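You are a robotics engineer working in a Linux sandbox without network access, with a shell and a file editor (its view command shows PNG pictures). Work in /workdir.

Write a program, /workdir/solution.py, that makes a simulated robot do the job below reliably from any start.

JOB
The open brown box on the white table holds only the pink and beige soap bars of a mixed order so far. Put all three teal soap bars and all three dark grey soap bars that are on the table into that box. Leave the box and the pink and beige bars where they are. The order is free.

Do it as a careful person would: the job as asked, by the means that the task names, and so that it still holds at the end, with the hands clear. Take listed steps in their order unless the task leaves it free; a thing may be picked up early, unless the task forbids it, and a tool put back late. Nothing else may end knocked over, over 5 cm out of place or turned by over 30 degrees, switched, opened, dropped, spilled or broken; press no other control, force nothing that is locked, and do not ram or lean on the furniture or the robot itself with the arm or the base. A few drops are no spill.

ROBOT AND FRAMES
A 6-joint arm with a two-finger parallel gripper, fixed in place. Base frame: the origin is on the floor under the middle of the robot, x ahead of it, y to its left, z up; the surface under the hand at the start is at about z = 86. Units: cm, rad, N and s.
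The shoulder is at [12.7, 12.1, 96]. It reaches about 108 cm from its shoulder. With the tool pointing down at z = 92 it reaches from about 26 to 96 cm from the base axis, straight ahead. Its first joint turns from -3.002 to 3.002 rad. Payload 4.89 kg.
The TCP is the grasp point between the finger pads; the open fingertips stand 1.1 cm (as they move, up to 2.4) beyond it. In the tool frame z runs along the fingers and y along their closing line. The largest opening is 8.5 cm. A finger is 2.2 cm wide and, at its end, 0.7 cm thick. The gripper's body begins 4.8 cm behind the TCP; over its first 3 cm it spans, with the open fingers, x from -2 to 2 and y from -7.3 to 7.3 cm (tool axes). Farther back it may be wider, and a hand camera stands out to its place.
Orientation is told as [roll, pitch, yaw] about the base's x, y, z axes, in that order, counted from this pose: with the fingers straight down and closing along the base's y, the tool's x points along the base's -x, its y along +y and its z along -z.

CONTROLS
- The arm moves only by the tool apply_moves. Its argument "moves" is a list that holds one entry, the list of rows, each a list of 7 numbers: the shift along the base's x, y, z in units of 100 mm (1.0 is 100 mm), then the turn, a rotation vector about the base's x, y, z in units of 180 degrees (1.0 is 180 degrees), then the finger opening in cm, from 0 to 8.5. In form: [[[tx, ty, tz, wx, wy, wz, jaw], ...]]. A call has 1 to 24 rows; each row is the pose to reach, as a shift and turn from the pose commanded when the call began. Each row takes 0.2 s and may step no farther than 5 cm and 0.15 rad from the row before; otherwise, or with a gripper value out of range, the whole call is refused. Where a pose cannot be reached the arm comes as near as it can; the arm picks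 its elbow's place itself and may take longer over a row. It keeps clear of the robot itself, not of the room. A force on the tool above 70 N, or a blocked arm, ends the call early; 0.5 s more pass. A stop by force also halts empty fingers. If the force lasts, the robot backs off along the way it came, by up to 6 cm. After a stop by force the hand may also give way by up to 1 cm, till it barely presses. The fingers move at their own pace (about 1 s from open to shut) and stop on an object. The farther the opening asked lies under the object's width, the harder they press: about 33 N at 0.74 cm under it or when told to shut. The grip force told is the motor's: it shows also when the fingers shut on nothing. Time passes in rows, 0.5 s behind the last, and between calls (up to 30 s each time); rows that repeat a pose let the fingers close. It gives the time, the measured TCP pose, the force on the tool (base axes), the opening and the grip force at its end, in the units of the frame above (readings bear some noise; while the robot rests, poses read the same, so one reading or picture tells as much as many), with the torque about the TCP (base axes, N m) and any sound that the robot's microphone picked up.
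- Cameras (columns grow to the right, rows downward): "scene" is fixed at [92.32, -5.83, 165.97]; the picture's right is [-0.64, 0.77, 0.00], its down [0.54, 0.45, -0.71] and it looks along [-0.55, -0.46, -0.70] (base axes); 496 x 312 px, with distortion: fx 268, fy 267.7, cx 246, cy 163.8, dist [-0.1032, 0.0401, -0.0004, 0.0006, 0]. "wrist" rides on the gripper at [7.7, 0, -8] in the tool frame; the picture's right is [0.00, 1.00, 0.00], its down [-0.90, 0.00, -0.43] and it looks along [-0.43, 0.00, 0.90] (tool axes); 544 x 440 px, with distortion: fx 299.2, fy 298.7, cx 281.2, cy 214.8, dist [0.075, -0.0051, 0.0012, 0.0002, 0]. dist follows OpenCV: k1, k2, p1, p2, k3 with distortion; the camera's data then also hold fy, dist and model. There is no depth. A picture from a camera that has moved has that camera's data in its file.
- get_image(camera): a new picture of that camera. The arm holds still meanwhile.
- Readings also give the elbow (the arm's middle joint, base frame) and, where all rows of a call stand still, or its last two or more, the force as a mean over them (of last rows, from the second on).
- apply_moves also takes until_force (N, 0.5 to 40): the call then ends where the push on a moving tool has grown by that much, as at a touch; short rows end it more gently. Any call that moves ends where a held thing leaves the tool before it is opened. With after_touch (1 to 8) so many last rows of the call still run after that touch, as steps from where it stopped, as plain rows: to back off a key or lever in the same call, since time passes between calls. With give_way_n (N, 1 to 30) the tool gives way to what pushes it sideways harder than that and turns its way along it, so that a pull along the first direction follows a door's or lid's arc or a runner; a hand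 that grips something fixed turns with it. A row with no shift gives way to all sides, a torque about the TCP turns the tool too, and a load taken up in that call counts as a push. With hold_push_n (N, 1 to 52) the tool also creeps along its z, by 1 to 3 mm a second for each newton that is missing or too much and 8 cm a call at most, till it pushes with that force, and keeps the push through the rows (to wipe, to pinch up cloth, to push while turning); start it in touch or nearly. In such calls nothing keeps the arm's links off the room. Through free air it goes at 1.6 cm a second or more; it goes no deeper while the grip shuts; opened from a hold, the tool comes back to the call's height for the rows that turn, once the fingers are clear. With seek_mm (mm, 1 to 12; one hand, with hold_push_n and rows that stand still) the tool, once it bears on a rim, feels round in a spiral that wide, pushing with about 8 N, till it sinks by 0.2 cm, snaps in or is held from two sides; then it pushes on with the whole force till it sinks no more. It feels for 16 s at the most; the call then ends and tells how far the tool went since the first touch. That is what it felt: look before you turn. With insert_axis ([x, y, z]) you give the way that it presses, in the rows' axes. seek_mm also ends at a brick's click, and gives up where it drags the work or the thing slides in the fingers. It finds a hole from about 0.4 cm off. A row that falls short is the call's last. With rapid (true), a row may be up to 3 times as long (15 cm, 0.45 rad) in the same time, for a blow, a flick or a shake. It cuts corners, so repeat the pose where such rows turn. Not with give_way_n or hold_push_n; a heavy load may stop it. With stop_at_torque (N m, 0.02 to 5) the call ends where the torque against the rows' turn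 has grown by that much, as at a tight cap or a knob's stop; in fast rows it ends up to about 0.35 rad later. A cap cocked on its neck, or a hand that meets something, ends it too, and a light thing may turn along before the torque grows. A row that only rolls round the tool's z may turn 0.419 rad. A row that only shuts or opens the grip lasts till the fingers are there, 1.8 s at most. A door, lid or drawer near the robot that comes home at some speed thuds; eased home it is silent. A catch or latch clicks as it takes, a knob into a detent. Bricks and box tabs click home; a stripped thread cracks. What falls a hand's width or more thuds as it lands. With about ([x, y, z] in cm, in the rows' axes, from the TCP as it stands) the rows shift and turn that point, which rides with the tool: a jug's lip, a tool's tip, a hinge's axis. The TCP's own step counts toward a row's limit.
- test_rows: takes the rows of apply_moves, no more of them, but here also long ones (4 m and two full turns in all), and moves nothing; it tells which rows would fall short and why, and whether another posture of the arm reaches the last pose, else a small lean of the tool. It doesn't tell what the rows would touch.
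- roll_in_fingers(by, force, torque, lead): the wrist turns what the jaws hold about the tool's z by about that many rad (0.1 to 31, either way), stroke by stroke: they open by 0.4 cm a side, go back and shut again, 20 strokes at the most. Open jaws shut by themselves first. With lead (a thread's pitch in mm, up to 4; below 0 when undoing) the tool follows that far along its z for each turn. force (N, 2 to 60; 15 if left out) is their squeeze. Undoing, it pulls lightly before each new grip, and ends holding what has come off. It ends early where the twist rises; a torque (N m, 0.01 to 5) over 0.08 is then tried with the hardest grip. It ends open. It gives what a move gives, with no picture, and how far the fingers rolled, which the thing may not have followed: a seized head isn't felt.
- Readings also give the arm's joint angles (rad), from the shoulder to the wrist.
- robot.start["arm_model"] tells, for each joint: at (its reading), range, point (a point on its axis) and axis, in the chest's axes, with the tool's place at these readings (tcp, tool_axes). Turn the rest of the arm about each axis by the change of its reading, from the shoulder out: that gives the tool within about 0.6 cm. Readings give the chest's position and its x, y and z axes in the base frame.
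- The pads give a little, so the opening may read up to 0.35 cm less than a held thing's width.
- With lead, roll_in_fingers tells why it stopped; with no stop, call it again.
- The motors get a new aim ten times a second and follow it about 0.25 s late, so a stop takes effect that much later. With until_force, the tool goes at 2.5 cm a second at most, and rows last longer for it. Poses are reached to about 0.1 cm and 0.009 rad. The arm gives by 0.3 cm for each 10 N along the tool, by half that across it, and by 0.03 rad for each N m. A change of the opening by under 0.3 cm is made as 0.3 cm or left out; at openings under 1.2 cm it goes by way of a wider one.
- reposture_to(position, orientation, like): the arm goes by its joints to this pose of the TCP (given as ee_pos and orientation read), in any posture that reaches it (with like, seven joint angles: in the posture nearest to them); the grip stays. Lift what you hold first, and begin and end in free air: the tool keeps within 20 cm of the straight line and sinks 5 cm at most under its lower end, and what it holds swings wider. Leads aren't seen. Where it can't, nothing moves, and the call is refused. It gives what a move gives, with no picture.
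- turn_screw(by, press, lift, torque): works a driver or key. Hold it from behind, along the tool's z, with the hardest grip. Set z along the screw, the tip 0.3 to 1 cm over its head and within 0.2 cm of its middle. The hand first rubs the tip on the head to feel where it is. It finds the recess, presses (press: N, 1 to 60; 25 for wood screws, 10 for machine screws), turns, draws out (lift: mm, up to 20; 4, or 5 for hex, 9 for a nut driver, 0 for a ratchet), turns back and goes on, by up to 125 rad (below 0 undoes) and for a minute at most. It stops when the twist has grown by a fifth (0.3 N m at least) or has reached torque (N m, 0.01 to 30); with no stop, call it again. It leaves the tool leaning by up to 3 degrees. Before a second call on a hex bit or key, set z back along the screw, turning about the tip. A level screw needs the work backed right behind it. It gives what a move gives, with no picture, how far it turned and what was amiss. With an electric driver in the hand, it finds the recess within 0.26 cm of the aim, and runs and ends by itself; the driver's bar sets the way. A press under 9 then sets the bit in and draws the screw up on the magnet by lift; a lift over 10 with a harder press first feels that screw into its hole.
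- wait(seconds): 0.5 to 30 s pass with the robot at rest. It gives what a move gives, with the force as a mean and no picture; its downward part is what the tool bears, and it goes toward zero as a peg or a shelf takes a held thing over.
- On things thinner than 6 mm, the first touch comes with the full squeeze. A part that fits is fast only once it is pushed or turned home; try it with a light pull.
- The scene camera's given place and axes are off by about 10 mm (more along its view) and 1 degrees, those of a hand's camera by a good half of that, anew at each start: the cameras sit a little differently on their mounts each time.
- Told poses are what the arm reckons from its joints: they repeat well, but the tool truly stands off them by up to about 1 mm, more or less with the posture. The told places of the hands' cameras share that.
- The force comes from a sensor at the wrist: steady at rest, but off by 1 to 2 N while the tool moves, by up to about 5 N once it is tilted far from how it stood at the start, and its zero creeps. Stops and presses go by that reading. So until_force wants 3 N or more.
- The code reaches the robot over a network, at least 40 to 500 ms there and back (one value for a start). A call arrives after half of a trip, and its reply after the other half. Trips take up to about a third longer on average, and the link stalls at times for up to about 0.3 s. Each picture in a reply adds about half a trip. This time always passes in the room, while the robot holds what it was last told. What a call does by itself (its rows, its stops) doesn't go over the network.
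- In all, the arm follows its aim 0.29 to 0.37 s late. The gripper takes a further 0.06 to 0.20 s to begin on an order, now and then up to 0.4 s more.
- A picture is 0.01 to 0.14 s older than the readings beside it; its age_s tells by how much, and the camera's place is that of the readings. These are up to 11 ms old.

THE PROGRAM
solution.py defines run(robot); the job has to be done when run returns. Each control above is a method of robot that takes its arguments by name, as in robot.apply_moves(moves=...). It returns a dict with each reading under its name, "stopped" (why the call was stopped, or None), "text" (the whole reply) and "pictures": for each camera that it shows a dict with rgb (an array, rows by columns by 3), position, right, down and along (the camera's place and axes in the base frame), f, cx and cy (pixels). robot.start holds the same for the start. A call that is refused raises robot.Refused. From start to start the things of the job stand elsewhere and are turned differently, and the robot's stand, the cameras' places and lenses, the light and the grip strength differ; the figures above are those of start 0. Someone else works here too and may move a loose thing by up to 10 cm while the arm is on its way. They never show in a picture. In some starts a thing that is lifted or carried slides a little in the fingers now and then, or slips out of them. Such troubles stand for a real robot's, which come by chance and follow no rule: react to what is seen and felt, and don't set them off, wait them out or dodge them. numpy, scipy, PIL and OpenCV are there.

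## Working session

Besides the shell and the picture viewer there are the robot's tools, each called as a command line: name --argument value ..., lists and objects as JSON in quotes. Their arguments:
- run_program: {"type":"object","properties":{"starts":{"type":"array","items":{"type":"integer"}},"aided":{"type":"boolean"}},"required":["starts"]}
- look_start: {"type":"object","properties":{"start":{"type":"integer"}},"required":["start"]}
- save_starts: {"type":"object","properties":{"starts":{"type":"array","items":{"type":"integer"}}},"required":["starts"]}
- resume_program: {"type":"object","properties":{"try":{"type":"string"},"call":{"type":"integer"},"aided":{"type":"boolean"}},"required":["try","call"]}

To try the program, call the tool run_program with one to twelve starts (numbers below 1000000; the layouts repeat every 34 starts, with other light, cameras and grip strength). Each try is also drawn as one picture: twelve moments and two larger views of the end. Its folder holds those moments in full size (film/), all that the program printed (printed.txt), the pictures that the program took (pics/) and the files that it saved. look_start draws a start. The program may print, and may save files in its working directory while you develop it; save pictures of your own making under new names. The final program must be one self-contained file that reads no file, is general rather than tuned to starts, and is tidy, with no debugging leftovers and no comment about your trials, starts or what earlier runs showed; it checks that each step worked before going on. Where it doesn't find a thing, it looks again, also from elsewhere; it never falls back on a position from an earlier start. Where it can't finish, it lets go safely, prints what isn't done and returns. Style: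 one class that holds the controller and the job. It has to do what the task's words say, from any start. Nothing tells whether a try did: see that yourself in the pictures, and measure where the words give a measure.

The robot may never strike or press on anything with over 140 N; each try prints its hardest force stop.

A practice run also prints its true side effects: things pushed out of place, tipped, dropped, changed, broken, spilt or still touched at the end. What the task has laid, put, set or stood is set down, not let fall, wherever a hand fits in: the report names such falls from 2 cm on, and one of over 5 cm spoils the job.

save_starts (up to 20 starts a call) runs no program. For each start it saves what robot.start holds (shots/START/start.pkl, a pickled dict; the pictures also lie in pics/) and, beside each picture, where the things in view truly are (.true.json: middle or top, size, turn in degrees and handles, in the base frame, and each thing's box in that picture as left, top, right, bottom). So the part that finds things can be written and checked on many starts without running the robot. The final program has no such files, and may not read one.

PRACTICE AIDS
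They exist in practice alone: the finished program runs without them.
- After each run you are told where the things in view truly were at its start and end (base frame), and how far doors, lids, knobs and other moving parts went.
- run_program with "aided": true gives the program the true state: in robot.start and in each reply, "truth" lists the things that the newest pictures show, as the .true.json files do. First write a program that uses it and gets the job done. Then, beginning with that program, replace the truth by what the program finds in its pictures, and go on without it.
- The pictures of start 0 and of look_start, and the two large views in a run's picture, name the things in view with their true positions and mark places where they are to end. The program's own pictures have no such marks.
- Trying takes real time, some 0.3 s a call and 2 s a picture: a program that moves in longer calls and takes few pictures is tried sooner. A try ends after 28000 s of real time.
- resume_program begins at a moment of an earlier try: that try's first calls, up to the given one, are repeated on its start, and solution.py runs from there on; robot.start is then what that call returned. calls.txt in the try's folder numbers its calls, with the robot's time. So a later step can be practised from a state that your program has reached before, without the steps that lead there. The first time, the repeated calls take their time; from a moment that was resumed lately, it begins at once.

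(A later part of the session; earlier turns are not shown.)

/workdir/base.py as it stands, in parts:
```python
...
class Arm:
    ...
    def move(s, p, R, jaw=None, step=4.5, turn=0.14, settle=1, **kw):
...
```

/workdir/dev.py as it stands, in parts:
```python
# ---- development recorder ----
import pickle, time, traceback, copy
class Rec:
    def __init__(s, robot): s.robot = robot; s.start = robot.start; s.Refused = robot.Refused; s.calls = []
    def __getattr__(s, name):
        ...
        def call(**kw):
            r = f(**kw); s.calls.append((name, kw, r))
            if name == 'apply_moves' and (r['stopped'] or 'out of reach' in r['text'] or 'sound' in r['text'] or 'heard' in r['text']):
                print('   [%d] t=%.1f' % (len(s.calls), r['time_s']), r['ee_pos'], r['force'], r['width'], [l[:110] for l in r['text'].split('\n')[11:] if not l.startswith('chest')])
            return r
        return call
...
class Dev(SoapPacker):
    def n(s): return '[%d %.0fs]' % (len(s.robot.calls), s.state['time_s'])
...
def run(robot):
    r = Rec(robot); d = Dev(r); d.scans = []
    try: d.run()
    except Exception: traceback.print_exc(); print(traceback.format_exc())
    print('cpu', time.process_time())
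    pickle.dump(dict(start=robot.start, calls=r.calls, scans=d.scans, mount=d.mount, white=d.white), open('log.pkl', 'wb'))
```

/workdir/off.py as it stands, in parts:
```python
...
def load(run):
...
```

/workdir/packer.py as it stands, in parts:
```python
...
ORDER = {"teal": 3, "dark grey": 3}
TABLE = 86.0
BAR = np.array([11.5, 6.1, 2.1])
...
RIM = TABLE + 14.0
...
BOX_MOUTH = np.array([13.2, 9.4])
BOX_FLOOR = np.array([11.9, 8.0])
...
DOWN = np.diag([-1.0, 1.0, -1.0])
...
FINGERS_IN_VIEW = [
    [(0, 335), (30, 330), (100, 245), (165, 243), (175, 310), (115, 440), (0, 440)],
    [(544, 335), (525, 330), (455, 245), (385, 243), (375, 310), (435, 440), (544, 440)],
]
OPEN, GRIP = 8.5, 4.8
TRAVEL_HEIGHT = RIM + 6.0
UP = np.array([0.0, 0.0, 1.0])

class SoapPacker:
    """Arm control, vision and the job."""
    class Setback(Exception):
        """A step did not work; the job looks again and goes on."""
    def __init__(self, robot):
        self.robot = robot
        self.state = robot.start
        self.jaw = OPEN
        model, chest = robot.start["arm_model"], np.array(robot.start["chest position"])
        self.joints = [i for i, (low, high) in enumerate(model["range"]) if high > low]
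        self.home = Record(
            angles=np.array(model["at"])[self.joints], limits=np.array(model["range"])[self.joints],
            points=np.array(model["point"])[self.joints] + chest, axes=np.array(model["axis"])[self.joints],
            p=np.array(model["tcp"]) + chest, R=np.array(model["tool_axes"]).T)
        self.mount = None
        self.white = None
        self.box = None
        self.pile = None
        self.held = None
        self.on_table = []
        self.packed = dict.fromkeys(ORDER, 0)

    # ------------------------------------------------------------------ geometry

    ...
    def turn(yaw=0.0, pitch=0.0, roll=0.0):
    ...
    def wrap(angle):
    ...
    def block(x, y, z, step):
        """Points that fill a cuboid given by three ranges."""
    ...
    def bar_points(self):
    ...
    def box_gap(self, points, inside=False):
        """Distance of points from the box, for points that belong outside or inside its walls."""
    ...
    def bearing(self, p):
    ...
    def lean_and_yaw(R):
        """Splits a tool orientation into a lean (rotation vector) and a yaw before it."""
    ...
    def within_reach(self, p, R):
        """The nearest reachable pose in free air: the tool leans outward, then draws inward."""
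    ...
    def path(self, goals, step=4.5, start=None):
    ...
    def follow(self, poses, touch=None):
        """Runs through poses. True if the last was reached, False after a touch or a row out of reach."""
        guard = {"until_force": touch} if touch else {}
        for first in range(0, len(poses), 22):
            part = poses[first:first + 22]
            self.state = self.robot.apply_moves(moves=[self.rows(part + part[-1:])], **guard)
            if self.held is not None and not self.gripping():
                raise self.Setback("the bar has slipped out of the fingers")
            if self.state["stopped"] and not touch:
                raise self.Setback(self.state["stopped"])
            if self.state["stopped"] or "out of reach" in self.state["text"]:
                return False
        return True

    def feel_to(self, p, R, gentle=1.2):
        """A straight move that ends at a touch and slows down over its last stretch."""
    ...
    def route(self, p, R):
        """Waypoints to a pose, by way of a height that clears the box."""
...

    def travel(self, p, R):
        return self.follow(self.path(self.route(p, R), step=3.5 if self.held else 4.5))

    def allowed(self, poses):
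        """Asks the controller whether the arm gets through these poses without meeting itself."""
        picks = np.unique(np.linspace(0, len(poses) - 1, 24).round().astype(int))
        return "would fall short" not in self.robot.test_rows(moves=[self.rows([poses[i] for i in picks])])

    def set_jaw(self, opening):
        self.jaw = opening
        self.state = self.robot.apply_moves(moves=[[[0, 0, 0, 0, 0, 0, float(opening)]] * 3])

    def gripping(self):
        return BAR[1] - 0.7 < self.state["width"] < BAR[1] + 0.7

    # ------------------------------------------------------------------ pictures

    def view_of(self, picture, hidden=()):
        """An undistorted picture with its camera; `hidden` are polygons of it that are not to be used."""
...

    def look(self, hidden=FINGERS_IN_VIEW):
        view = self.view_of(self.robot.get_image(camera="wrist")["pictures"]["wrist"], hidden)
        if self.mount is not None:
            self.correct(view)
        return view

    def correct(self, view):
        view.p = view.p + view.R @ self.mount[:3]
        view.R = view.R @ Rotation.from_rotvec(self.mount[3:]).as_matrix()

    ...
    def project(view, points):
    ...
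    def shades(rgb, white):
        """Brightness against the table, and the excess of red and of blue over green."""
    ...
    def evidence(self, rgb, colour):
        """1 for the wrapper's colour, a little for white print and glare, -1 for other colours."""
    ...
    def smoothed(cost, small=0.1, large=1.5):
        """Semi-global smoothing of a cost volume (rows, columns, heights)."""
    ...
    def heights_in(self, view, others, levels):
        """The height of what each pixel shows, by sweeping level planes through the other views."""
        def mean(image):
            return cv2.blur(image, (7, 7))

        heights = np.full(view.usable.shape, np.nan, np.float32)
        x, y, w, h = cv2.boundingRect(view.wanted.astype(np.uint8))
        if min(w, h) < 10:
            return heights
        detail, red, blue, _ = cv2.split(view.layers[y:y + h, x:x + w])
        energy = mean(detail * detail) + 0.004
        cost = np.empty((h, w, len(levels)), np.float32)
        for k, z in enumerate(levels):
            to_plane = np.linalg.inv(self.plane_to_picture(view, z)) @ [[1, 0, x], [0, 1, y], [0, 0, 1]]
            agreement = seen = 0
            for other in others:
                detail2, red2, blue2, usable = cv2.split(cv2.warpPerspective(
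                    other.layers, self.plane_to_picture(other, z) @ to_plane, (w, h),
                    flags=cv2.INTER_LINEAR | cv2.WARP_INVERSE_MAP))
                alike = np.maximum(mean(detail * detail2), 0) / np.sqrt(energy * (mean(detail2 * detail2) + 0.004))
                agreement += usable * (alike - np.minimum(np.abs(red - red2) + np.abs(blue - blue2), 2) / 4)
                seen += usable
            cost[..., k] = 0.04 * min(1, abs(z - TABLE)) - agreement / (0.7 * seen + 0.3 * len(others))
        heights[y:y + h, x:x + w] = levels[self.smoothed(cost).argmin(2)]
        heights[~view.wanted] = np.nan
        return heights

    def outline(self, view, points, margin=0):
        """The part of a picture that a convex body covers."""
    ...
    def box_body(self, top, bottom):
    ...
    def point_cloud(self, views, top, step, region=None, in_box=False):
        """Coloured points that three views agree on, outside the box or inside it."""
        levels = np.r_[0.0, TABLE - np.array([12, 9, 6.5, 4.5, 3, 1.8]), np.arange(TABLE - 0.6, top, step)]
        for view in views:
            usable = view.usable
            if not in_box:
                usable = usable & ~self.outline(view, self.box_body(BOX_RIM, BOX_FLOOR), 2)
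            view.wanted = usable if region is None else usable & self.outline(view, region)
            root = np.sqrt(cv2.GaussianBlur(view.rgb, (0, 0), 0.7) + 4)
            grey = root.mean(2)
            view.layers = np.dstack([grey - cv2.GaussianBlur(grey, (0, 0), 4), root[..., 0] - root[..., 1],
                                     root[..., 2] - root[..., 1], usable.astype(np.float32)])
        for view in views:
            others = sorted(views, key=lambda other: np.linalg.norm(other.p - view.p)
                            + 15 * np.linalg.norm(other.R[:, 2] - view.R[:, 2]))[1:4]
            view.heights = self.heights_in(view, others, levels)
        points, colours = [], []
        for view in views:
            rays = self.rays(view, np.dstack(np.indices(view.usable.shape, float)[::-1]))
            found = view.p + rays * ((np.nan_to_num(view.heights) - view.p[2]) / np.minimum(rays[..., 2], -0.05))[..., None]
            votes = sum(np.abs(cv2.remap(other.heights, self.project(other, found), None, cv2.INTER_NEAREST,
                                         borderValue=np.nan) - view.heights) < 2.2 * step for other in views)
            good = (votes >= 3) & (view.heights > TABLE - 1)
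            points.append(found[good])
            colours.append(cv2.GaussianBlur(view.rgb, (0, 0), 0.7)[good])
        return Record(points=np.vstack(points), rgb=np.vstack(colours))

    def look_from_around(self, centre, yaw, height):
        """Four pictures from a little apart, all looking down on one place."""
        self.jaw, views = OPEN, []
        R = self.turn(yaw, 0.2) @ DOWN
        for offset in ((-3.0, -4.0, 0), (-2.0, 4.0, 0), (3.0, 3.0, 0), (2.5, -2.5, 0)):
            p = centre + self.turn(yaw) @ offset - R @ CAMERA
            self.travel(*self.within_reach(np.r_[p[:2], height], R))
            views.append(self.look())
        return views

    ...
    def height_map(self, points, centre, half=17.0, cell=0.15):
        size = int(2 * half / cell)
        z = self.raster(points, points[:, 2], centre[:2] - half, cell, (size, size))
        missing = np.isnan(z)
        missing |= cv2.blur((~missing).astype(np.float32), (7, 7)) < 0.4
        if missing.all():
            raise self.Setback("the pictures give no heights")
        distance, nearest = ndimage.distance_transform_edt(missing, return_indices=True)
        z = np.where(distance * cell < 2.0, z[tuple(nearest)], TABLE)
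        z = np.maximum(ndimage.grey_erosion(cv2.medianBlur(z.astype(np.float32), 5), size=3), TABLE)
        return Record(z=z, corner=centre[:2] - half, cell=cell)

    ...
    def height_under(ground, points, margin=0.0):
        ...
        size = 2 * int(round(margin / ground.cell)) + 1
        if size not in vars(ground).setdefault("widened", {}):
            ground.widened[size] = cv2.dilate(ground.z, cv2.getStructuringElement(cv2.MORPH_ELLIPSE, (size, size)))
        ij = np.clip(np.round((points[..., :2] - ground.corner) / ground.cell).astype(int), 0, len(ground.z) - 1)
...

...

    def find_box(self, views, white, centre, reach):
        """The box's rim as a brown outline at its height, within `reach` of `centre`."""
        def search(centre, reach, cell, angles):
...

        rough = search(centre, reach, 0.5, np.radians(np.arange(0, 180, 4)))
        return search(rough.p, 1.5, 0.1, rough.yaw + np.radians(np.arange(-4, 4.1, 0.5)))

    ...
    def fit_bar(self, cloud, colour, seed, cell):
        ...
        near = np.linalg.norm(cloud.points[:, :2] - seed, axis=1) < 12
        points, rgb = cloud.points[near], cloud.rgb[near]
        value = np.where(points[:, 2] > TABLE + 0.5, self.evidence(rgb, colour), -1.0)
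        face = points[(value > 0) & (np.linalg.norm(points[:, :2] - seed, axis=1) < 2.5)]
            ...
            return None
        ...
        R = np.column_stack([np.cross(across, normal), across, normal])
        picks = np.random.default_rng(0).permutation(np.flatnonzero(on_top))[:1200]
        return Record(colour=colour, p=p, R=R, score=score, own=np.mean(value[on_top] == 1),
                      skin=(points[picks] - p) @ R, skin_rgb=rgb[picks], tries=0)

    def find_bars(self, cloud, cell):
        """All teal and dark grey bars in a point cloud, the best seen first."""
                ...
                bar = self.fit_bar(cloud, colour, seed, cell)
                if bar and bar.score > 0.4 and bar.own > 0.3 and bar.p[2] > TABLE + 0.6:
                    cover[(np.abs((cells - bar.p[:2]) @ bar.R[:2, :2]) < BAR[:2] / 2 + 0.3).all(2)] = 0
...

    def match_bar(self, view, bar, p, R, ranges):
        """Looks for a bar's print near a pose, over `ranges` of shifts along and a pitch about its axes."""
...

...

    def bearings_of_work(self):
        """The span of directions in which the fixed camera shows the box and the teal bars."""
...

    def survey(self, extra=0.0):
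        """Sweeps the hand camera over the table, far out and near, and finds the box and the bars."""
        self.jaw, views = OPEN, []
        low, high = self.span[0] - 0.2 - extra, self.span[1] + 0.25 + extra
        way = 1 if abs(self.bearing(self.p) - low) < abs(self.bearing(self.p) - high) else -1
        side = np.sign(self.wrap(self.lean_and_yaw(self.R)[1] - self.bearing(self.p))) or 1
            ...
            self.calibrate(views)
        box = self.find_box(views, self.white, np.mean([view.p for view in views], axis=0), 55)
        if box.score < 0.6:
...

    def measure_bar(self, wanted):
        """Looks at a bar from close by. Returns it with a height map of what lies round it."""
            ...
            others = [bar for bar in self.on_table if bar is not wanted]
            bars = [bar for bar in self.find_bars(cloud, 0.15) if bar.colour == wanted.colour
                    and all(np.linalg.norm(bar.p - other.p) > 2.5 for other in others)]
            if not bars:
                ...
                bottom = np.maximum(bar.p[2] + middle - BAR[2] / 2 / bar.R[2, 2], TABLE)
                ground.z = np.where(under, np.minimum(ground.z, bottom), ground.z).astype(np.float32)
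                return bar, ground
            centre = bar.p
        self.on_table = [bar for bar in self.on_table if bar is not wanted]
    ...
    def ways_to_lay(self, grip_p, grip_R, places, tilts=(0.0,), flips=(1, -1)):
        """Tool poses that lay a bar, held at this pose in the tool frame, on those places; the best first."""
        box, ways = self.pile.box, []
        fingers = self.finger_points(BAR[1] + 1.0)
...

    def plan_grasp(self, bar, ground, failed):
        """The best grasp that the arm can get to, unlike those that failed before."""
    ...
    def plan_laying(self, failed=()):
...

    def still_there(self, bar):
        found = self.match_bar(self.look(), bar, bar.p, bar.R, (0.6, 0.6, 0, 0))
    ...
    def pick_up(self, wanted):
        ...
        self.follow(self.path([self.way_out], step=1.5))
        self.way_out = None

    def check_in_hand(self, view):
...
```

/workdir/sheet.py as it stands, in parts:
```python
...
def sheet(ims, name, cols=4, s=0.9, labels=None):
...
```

```bash
cd /workdir && python3 - <<'EOF'
import re
s=open('packer.py').read()
a=s.index("    def match_bar(self, view, bar, p, R, ranges):")
b=s.index("    def bearings_of_work(self):")
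new='''    def print_reader(self, view, p):
        """A function that reads the fine pattern, free of shading, on the upper face of bars at poses near p."""
        scale = view.K[0, 0] / np.linalg.norm(p + UP - view.p)
        grey = np.log(view.rgb.mean(2) + 10)
        fine = cv2.GaussianBlur(grey, (0, 0), 0.09 * scale) - cv2.GaussianBlur(grey, (0, 0), 0.4 * scale)
        pattern = (np.tanh(fine / 0.1) * view.usable).astype(np.float32)
        face = self.block((-4.3, 4.3), (-2.3, 2.3), (1.0, 1.0), 0.2)

        def read(p, R):
            return cv2.remap(pattern, self.project(view, face @ R.transpose(0, 2, 1) + p[:, None]), None, cv2.INTER_LINEAR)
        return read

    def learn_print(self, bar, views):
        bar.print = np.mean([self.print_reader(view, bar.p)(bar.p[None], bar.R[None])[0] for view in views], axis=0)

    def match_print(self, view, bar, ranges):
        """Looks for a bar near its known pose, within `ranges` of shifts along and turns about its axes."""
        read = self.print_reader(view, bar.p)

        def poses(moves):
            return bar.p + moves[:, :3] @ bar.R.T, bar.R @ Rotation.from_rotvec(moves[:, 3:]).as_matrix()

        def likeness(moves):
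            seen = read(*poses(moves))
            return seen @ bar.print / np.sqrt((seen ** 2).sum(1) * ((seen != 0) @ bar.print ** 2) + 1e3)

        steps, free = np.array([0.2, 0.2, 0.3, 0.08, 0.08, 0.05]), np.array(ranges) > 0
        moves = np.array(list(itertools.product(*[np.arange(-int(r / s), int(r / s) + 1) * s for r, s in zip(ranges, steps)])))
        best = moves[np.concatenate([likeness(part) for part in np.array_split(moves, len(moves) // 300 + 1)]).argmax()]
        for share in (0.5, 0.25, 0.12):
            for _ in range(4):
                moves = best + share * steps * list(itertools.product(*[(0, -1, 1) if f else (0,) for f in free]))
                best = moves[likeness(moves).argmax()]
        p, R = poses(best[None])
        return Record(p=p[0], R=R[0], move=best, likeness=likeness(best[None])[0])

'''
s=s[:a]+new+s[b:]
s=s.replace('''        heights[y:y + h, x:x + w] = levels[self.smoothed(cost).argmin(2)]
''','''        best = np.clip(self.smoothed(cost).argmin(2), 1, len(levels) - 2)
        below, at, above = (np.take_along_axis(cost, best[..., None] + k, 2)[..., 0] for k in (-1, 0, 1))
        between = np.clip((below - above) / np.maximum(2 * (below + above - 2 * at), 1e-3), -0.5, 0.5)
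        heights[y:y + h, x:x + w] = levels[best] + between * (levels[-1] - levels[-2])
''')
open('packer.py','w').write(s)
EOF
cat > t3.py <<'EOF'
from off import *
import time
L,s,view,state,pics=load('007_start4')
seq={59:(62,64,69),92:(97,99,103,110,117),139:(142,144),153:(156,158,163),185:(188,190,194),216:(219,221,225),247:(250,252,256)}
for sc in L['scans']:
    if sc['call'] in seq:
        s.box=sc['box']; vs=[view(i) for i in pics(sc['call'],4)]
        c=s.point_cloud(vs,*sc['a'],**sc['k'])
        bs=s.find_bars(c,0.15)
        ids=seq[sc['call']]; state(ids[1])
        b=min(bs,key=lambda b:np.linalg.norm(b.p-s.p))
        print(sc['call'],b.colour,np.round(b.p,2),np.round(np.degrees(Rotation.from_matrix(b.R).as_euler('xyz')),1))
        s.learn_print(b,vs)
        for i in ids[:2]:
            t=time.time();v=view(i); m=s.match_print(v,b,(0.8,0.8,0.01,0,0,0.1)); print('  ',i,np.round(m.move,2),round(m.likeness,2),round(time.time()-t,2))
            wrong=[s.match_print(v,Record(p=b.p+b.R@d,R=b.R,print=b.print),(0.8,0.8,0.01,0,0,0.1)).likeness for d in ([2,0,0],[0,2,0],[-3,1,0],[1.5,-1.5,0])]
            print('      wrong',np.round(wrong,2))
        b.p,b.R=m.p,m.R
        s.learn_print(b,[v])
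        hp,hR=(b.p-s.p)@s.R, s.R.T@b.R
        for i in ids[2:]:
            state(i); b.p,b.R=s.p+s.R@hp,s.R@hR
            t=time.time();m=s.match_print(view(i),b,(2.6,0.01,1.2,0,0.48,0.01)); print('   hand',i,np.round(m.move,2),round(m.likeness,2),round(time.time()-t,2))
EOF
python3 t3.py; grep -n "soap\|box" runs/007_start4/calls.txt | head -3; python3 - <<'EOF'
import json
for t in json.load(open('/workdir/shots/4/pics/000_scene.true.json')): print(t)
EOF
```

```text
59 teal [ 69.29 -40.93  89.08] [ -0.3   0.4 160. ]
   62 [-0.08 -0.05  0.04  0.    0.    0.  ] 0.87 0.05
      wrong [0.33 0.12 0.36 0.16]
   64 [-0.12 -0.05  0.    0.    0.    0.  ] 0.86 0.06
      wrong [0.33 0.19 0.37 0.17]
   hand 69 [-0.03  0.02  0.04  0.   -0.01  0.01] 0.87 0.21
92 teal [ 52.74 -43.34  89.07] [-0.2 -0.6 13. ]
   97 [ 0.05  0.03 -0.08  0.    0.    0.  ] 0.74 0.05
      wrong [0.28 0.18 0.28 0.24]
   99 [0.   0.07 0.   0.   0.   0.  ] 0.71 0.05
      wrong [0.35 0.18 0.32 0.32]
   hand 103 [ 0.1  -0.12  0.    0.   -0.01 -0.02] 0.83 0.21
   hand 110 [ 0.08 -0.15  0.    0.    0.   -0.01] 0.82 0.21
   hand 117 [ 0.1  -0.15  0.    0.    0.   -0.01] 0.82 0.2
139 teal [ 58.25 -48.77  89.04] [ 0.4 -0.2 23. ]
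   142 [0.08 0.05 0.07 0.   0.   0.  ] 0.64 0.05
      wrong [0.27 0.24 0.2  0.13]
   144 [ 0.08  0.07 -0.    0.    0.    0.01] 0.66 0.05
      wrong [0.31 0.18 0.24 0.22]
153 dark grey [ 62.31 -56.7   88.5 ] [ 19.2  -8.  164.8]
   156 [-0.05 -0.02 -0.08  0.    0.    0.  ] 0.82 0.05
      wrong [0.41 0.23 0.19 0.15]
   158 [-0.05 -0.05 -0.04  0.    0.    0.  ] 0.8 0.06
      wrong [0.38 0.22 0.19 0.16]
   hand 163 [-0.05 -0.05 -0.04  0.   -0.01 -0.01] 0.79 0.2
185 dark grey [ 35.22 -69.78  87.  ] [  0.4   0.6 120. ]
   188 [-0.12 -0.03  0.    0.    0.    0.  ] 0.93 0.05
      wrong [0.42 0.18 0.46 0.26]
   190 [-0.2  -0.05 -0.04  0.    0.    0.  ] 0.89 0.06
      wrong [0.45 0.26 0.27 0.23]
   hand 194 [ 0.5   0.3   0.45  0.   -0.07 -0.04] 0.77 0.21
216 dark grey [ 23.63 -31.46  86.89] [ 0.5 -0.1  2.9]
   219 [ 0.03  0.03  0.11  0.    0.   -0.01] 0.82 0.05
      wrong [0.47 0.21 0.49 0.19]
   221 [ 0.05  0.05  0.08  0.    0.   -0.01] 0.86 0.05
      wrong [0.5  0.24 0.51 0.17]
   hand 225 [ 0.3  -0.2  -0.27  0.   -0.02  0.01] 0.88 0.2
247 teal [ 58.18 -48.64  88.99] [ 0.6 -0.3 20. ]
   250 [0.1  0.02 0.04 0.   0.   0.01] 0.64 0.05
      wrong [0.31 0.22 0.16 0.19]
   252 [0.12 0.05 0.   0.   0.   0.  ] 0.76 0.05
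      wrong [0.31 0.26 0.15 0.23]
   hand 256 [ 0.02  0.   -0.04  0.    0.02 -0.01] 0.6 0.22
time_s
things
```

```bash
cd /workdir && cat > t4.py <<'EOF'
from off import *
L,s,view,state,pics=load('007_start4')
ims=[]
for i in (69,103,163,194,225,256):
    state(i); v=view(i,[])
    light, red, blue = s.shades(cv2.GaussianBlur(v.rgb, (0, 0), 1.0), s.white)
    brown = np.where(light < 0.42, np.where((red > 0.1) | (light < 0.1), 1.0, 0.0), -1.0)
    ims.append(v.rgb[...,::-1].astype(np.uint8).copy()); ims.append(np.dstack([((brown+1)*127).astype(np.uint8)]*3))
sheet(ims,'tmp/a.png',4,0.8)
EOF
python3 t4.py
```

```text
(no output)
```

View /workdir/tmp/a.png

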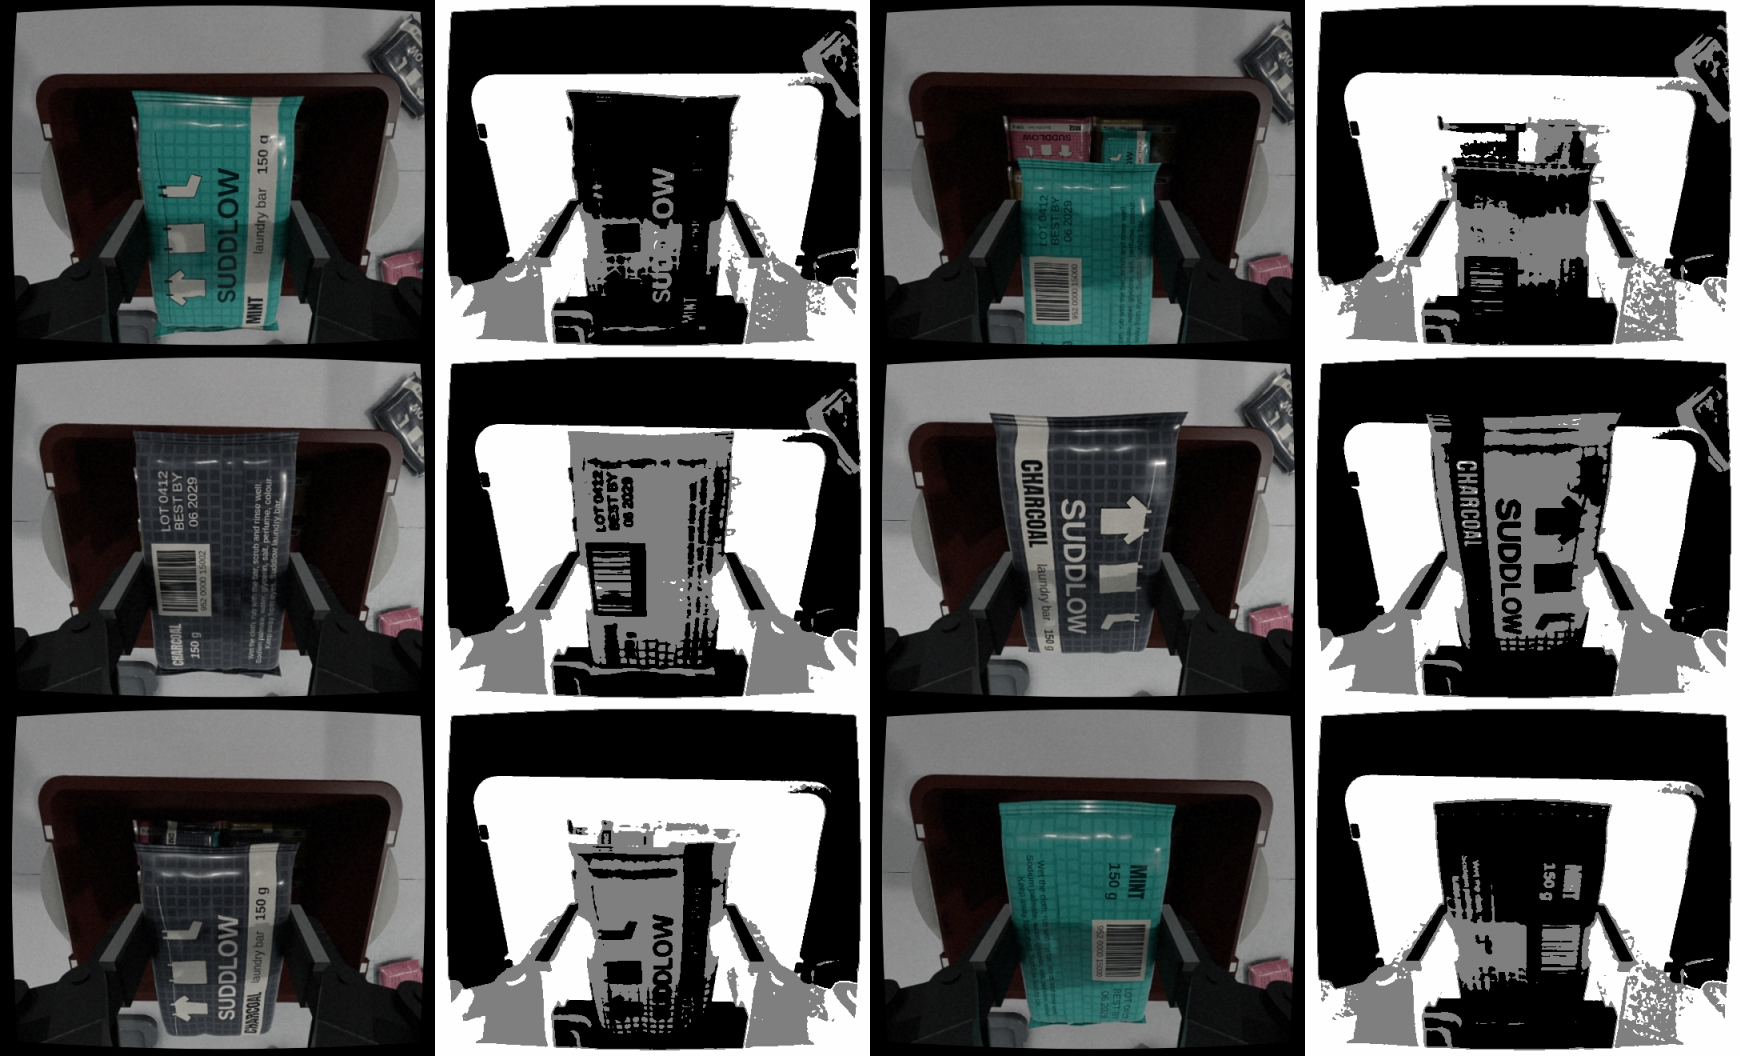

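```bash
cd /workdir && cp packer.py old_packer_007.py && python3 - <<'EOF'
s=open('packer.py').read()
def rep(old,new,cnt=1):
    global s
    assert s.count(old)>=1, old
    s=s.replace(old,new)
def between(a,b,new):
    global s
    i=s.index(a); j=s.index(b,i) if b else len(s)
    s=s[:i]+new+s[j:]

rep('''        self.held = None
        self.on_table = []
''','''        self.held = None
        self.way_out = None
        self.under_way = None
        self.on_table = []
''')
between("    def travel(self, p, R):","    def allowed(self, poses):",'''    def travel(self, p, R):
        """Goes to a pose; the stretch down past the box's height ends at a touch. True if it got there."""
        goals, step = self.route(p, R), 3.5 if self.held else 4.5
        if p[2] >= TRAVEL_HEIGHT - 1.5:
            return self.follow(self.path(goals, step))
        if not self.follow(self.path(goals[:-1], step)):
            return False
        self.way_out = [goals[-2]]
        return self.follow(self.path(goals[-1:], 1.0), touch=8.0)

    def back_out(self):
        """Leaves the box or the heap by the way the hand came in."""
        if self.way_out:
            self.follow(self.path(self.way_out[::-1], step=2.0))
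        self.way_out = []

''')
rep("        self.way_out = None\n        self.under_way","        self.way_out = []\n        self.under_way")
between("    def look(self, hidden=FINGERS_IN_VIEW):","    def correct(self, view):",'''    def look(self):
        """A picture from the hand. A held bar is first located in it, then masked out."""
        view = self.view_of(self.robot.get_image(camera="wrist")["pictures"]["wrist"], FINGERS_IN_VIEW)
        if self.mount is not None:
            self.correct(view)
        if self.held:
            bar = Record(p=self.p + self.R @ self.held.p, R=self.R @ self.held.R, print=self.held.print)
            found = self.match_print(view, bar, (2.8, 0.2, 1.2, 0, 0.48, 0.01))
            if found.likeness > 0.45:
                bar, self.held.p, self.held.R = found, (found.p - self.p) @ self.R, self.R.T @ found.R
            view.usable &= ~self.outline(view, self.bar_points() @ bar.R.T + bar.p, 8)
            view.usable[min(y for _, y in FINGERS_IN_VIEW[0]) - 15:] = False
        return view

''')
rep('''        self.jaw, views = OPEN, []
        R = self.turn(yaw, 0.2) @ DOWN
''','''        self.jaw, views = GRIP if self.held else OPEN, []
        R = self.turn(yaw, 0.2) @ DOWN
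''')
rep("return Record(z=z, corner=centre[:2] - half, cell=cell)","return Record(z=z, corner=centre[:2] - half, cell=cell, widened={})")
rep('vars(ground).setdefault("widened", {})','ground.widened')
rep("    def find_box(self, views, white, centre, reach):","    def find_box(self, views, white, centre, reach, yaw=None):")
rep('''within `reach` of `centre`."""''','''within `reach` of `centre`; `yaw` fixes its turn."""''')
rep('''        rough = search(centre, reach, 0.5,''','''        if yaw is not None:
            return search(centre, reach, 0.1, yaw + np.radians([-1, 0, 1]))
        rough = search(centre, reach, 0.5,''')
rep('''        picks = np.random.default_rng(0).permutation(np.flatnonzero(on_top))[:1200]
        return Record(colour=colour, p=p, R=R, score=score, own=np.mean(value[on_top] == 1),
                      skin=(points[picks] - p) @ R, skin_rgb=rgb[picks], tries=0)
''','''        return Record(colour=colour, p=p, R=R, score=score, own=np.mean(value[on_top] == 1))
''')
rep('''        points, rgb = cloud.points[near], cloud.rgb[near]
        value = np.where(points[:, 2] > TABLE + 0.5, self.evidence(rgb, colour), -1.0)''','''        points = cloud.points[near]
        value = np.where(points[:, 2] > TABLE + 0.5, self.evidence(cloud.rgb[near], colour), -1.0)''')
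rep("if bar and bar.score > 0.4 and bar.own > 0.3 and bar.p[2] > TABLE + 0.6:","if bar and bar.score > 0.4 and bar.own > 0.3 and TABLE + 0.6 < bar.p[2] < TABLE + 7:")
rep('''            good = (votes >= 3) & (view.heights > TABLE - 1)
''','''            good = (votes >= 3) & (view.heights > TABLE - 1) & (np.linalg.norm(found[..., :2], axis=2) > STAND_RADIUS)
''')
rep("OPEN, GRIP = 8.5, 4.8\n","OPEN, GRIP = 8.5, 4.8\nSTAND_RADIUS = 19.0\n")
rep('''        low, high = self.span[0] - 0.2 - extra, self.span[1] + 0.25 + extra
''','''        low, high = span[0] - 0.2, span[1] + 0.25
''')
rep("    def survey(self, extra=0.0):","    def survey(self, span):")
between("        box = self.find_box(views, self.white, np.mean([view.p for view in views], axis=0), 55)","    def measure_bar(self, wanted):",'''        self.note_box(self.find_box(views, self.white, np.mean([view.p for view in views], axis=0), 55))
        bars = self.find_bars(self.point_cloud(views, TABLE + 9, 0.35), 0.3)
        self.on_table = [self.entry(bar.colour, bar.p, doubtful=bar.score < 0.6) for bar in bars if self.box_gap(bar.p) > 0]

    @staticmethod
    def entry(colour, p, doubtful=False):
        """A bar that is still to be packed, with the tries that it has cost."""
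        return Record(colour=colour, p=p, tries=2 * doubtful, failed=[])

    def note_box(self, box):
        """Takes on a new pose of the box, with its axes pointing as before."""
        if box.score < (0.35 if self.held else 0.6):
            self.box_lost = True
            raise self.Setback("the box is not seen")
        if self.box is not None:
            box.yaw = self.box.yaw + self.wrap(2 * (box.yaw - self.box.yaw)) / 2
            box.R = self.turn(box.yaw)
        self.box, self.box_lost = box, False

    def locate_box(self, yaw, back, height):
        """Measures the box's pose anew from above, and once more if it was well off the middle of the pictures."""
        for _ in range(2):
            before = self.box.p
            views = self.look_from_around(before - back * self.turn(yaw)[:, 0], yaw, height)
            self.note_box(self.find_box(views, self.white, before, 14))
            if np.linalg.norm(self.box.p - before) < 3:
                break
        return views

    def measure_pile(self):
        """A height map of what lies in the box, in the box's own axes."""
        yaw = self.box.yaw + np.pi / 2
        yaw += np.pi * (abs(self.wrap(yaw - self.bearing(self.box.p))) > np.pi / 2)
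        views = self.locate_box(yaw, 1.5, RIM + 13)
        cloud = self.point_cloud(views, RIM + 1, 0.25, self.box_body(BOX_MOUTH, BOX_FLOOR), in_box=True)
        light, red, blue = self.shades(cloud.rgb, self.white)
        wall_colour = (light < 0.07) | (red > 0.1) & (np.abs(blue) < 0.08) & (light < 0.25)
        keep = (self.box_gap(cloud.points, inside=True) > 1.0) & (cloud.points[:, 2] < RIM - 0.5) & ~wall_colour
        return self.height_map((cloud.points[keep] - self.box.p) @ self.box.R, np.zeros(3))

''')
rep("        self.box = None\n        self.pile","        self.box = None\n        self.box_lost = True\n        self.pile")
rep('''                ground.z = np.where(under, np.minimum(ground.z, bottom), ground.z).astype(np.float32)
''','''                ground.z = np.where(under, np.minimum(ground.z, bottom), ground.z).astype(np.float32)
                self.learn_print(bar, views)
''')
rep('''            bars = [bar for bar in self.find_bars(cloud, 0.15) if bar.colour == wanted.colour
''','''            bars = [bar for bar in self.find_bars(cloud, 0.15) if bar.colour == wanted.colour and self.box_gap(bar.p) > 0
''')
rep("        box, ways = self.pile.box, []","        box, ways = self.box, []")
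between("    def still_there(self, bar):",None,'''    def confirm(self, bar):
        """Checks in a new picture that a bar still lies as it was measured. Returns the picture."""
        view = self.look()
        found = self.match_print(view, bar, (2.0, 1.0, 0.01, 0, 0, 0.1))
        if found.likeness < 0.35 or np.linalg.norm(found.move[:2]) > 0.6 or abs(found.move[5]) > 0.08:
            raise self.Setback(f"a {bar.colour} bar has been moved")
        bar.p, bar.R = found.p, found.R
        return view

    def pick_up(self, wanted):
        """Measures a bar, grips it and lifts it clear of its neighbours."""
        bar, ground = self.measure_bar(wanted)
        grasp = self.plan_grasp(bar, ground, wanted.failed)
        if grasp is None:
            raise self.Setback(f"the fingers have no room at a {bar.colour} bar")
        self.jaw = grasp.opening
        if not self.travel(grasp.hover, grasp.R):
            wanted.failed.append(grasp)
            raise self.Setback("the hand does not get over the bar")
        self.confirm(bar)
        self.way_out.append((grasp.hover, grasp.R))
        self.feel_to(grasp.p, grasp.R)
        view = self.confirm(bar)
        if (grasp.p - self.p) @ grasp.R[:, 2] > max(grasp.bite - 0.45, 0.2):
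            wanted.failed.append(grasp)
            raise self.Setback("a finger has come down on something")
        bar.R = bar.R @ self.turn(np.pi * (bar.R[:, 1] @ self.R[:, 1] < 0))
        self.learn_print(bar, [view])
        self.set_jaw(GRIP)
        if not self.gripping():
            wanted.failed.append(grasp)
            self.set_jaw(grasp.opening)
            raise self.Setback("the fingers have missed the bar")
        along = bar.R[:, 0] @ self.R
        self.held = Record(p=(bar.p - self.p) @ self.R * [1, 0, 1], print=bar.print, source=grasp,
                           R=DOWN @ self.turn(pitch=np.arctan2(along[2], -along[0])))
        self.under_way = wanted
        self.on_table = [other for other in self.on_table if other is not wanted]
        self.back_out()

    def lay_in_box(self):
        """Carries the held bar to the box and sets it down there by touch."""
        failed = []
        for attempt in range(4):
            yaw = self.lean_and_yaw(self.plan_laying(failed).R)[1]
            lookout = self.box.p - 5.0 * self.turn(yaw)[:, 0] + UP * (RIM + 10)
            self.travel(*self.within_reach(lookout, self.turn(yaw, 0.15) @ DOWN))
            views = [self.look()]
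            as_known = self.find_box(views, self.white, self.box.p, 0.5, self.box.yaw).score
            if as_known < max(0.3, self.find_box(views, self.white, self.box.p, 12).score - 0.12):
                self.locate_box(yaw, 4.0, RIM + 18)
            way = self.plan_laying(failed)
            above = np.r_[way.p[:2], TRAVEL_HEIGHT - 1], way.R
            if self.travel(*above):
                self.way_out = [above]
                if self.feel_to(way.p + UP * 1.2, way.R, gentle=0):
                    self.feel_to(way.p - UP * 3.0, way.R, gentle=4.2)
                if self.state["stopped"] and self.p[2] - way.p[2] < 0.9 + 0.4 * attempt:
                    self.let_go()
                    return
            failed.append(way)
            self.back_out()
        raise self.Setback("the bar finds no rest in the box")

    def let_go(self):
        self.release()
        self.set_jaw(BAR[1] + 1.0)
        self.back_out()

    def release(self):
        """Notes where the held bar leaves the hand."""
        self.under_way.p = np.r_[(self.p + self.R @ self.held.p)[:2], TABLE + BAR[2] / 2]
        self.held = None

    def clear_hand(self):
        """Withdraws the hand; a bar that is still held goes back to where it lay."""
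        self.back_out()
        if self.held:
            grasp = self.held.source
            if self.travel(grasp.hover, grasp.R):
                self.way_out.append((grasp.hover, grasp.R))
                self.feel_to(grasp.p - UP * 3.0, grasp.R, gentle=4.2)
            self.let_go()

    def take_stock(self):
        """Looks into the box. The last bar counts as packed if the pile has grown, else it is looked for."""
        before, self.pile = self.pile, self.measure_pile()
        bar, self.under_way = self.under_way, None
        if bar is None:
            return
        if self.growth(before, self.pile) > 18:
            self.packed[bar.colour] += 1
        else:
            self.on_table.append(self.entry(bar.colour, bar.p))

    @staticmethod
    def growth(before, after):
        """The area over which a height map has risen by about a bar's thickness or more."""
        risen = (after.z - before.z > 1.2).astype(np.uint8)
        return cv2.morphologyEx(risen, cv2.MORPH_OPEN, np.ones((9, 9))).sum() * after.cell ** 2

    def missing(self):
        return {colour: count - self.packed[colour] for colour, count in ORDER.items() if self.packed[colour] < count}

    def work(self):
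        """Packs bar after bar, the highest first; after a setback it looks again."""
        span, surveys = np.array(self.bearings_of_work()), 0
        for _ in range(40):
            try:
                self.clear_hand()
                if not self.box_lost and (self.pile is None or self.under_way):
                    self.take_stock()
                if not self.missing():
                    return
                waiting = [bar for bar in self.on_table if bar.colour in self.missing() and bar.tries < 5]
                if waiting and not self.box_lost:
                    wanted = min(waiting, key=lambda bar: 3 * bar.tries - bar.p[2])
                    wanted.tries += 1
                    self.pick_up(wanted)
                    self.lay_in_box()
                elif surveys < 5:
                    surveys += 1
                    self.survey(span + 0.1 * (surveys - 1) * np.array([-1, 1]))
                else:
                    return
            except (self.Setback, self.robot.Refused) as setback:
                print(f"Looking again: {setback}.")

    def run(self):
        self.work()
        for _ in range(3):
            try:
                self.clear_hand()
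                break
            except (self.Setback, self.robot.Refused) as setback:
                print(f"Withdrawing again: {setback}.")
        for colour, count in self.missing().items():
            print(f"Not done: {count} {colour} bar(s) not seen to be in the box.")
        if not self.missing():
            print("Done: all teal and dark grey bars lie in the box.")


def run(robot):
    SoapPacker(robot).run()
''')
rep('''            if self.held is not None and not self.gripping():
                raise''','''            if self.held and not self.gripping():
                self.release()
                raise''')
open('packer.py','w').write(s)

d=open('dev.py').read()
i=d.index("    def match_bar"); j=d.index("    def plan_grasp")
d=d[:i]+'''    def match_print(s, *a):
        m = super().match_print(*a); print(s.n(), 'match', 'hand' if s.held else '', np.round(m.move, 2), '%.2f' % m.likeness); return m
    def growth(s, a, b):
        g = super().growth(a, b); print(s.n(), 'growth %.1f' % g); s.piles.append((a.z, b.z)); return g
'''+d[j:]
d=d.replace("d.scans = []","d.scans = []; d.piles = []").replace("scans=d.scans,","scans=d.scans, piles=d.piles,")
d=d.replace("import pickle, time, traceback, copy","import pickle, time, traceback, copy\nnp.set_printoptions(suppress=True)")
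d=d.replace("[l[:110] for l in r['text'].split('\\n')[11:] if not l.startswith('chest')]","[l[:150] if 'as much as was asked' not in l else l[:18] + ' touch' for l in r['text'].split('\\n')[7:] if not l.startswith(('chest', 'joint', 'elbow'))]")
open('dev.py','w').write(d)
EOF
cat packer.py dev.py > solution.py && python3 -c "import solution" && python3 -m pyflakes packer.py 2>&1 | head
```

```text
python3.13: No module named pyflakes
```

```bash
cd /workdir && python3 - <<'EOF'
s=open('packer.py').read()
s=s.replace('''        if self.way_out:
            self.follow(self.path(self.way_out[::-1], step=2.0))
''','''        self.follow(self.path([pose for pose in self.way_out[::-1] if pose[0][2] > self.p[2]], step=2.0))
''')
open('packer.py','w').write(s)
EOF
cat packer.py dev.py > solution.py
```

```text
(no output)
```

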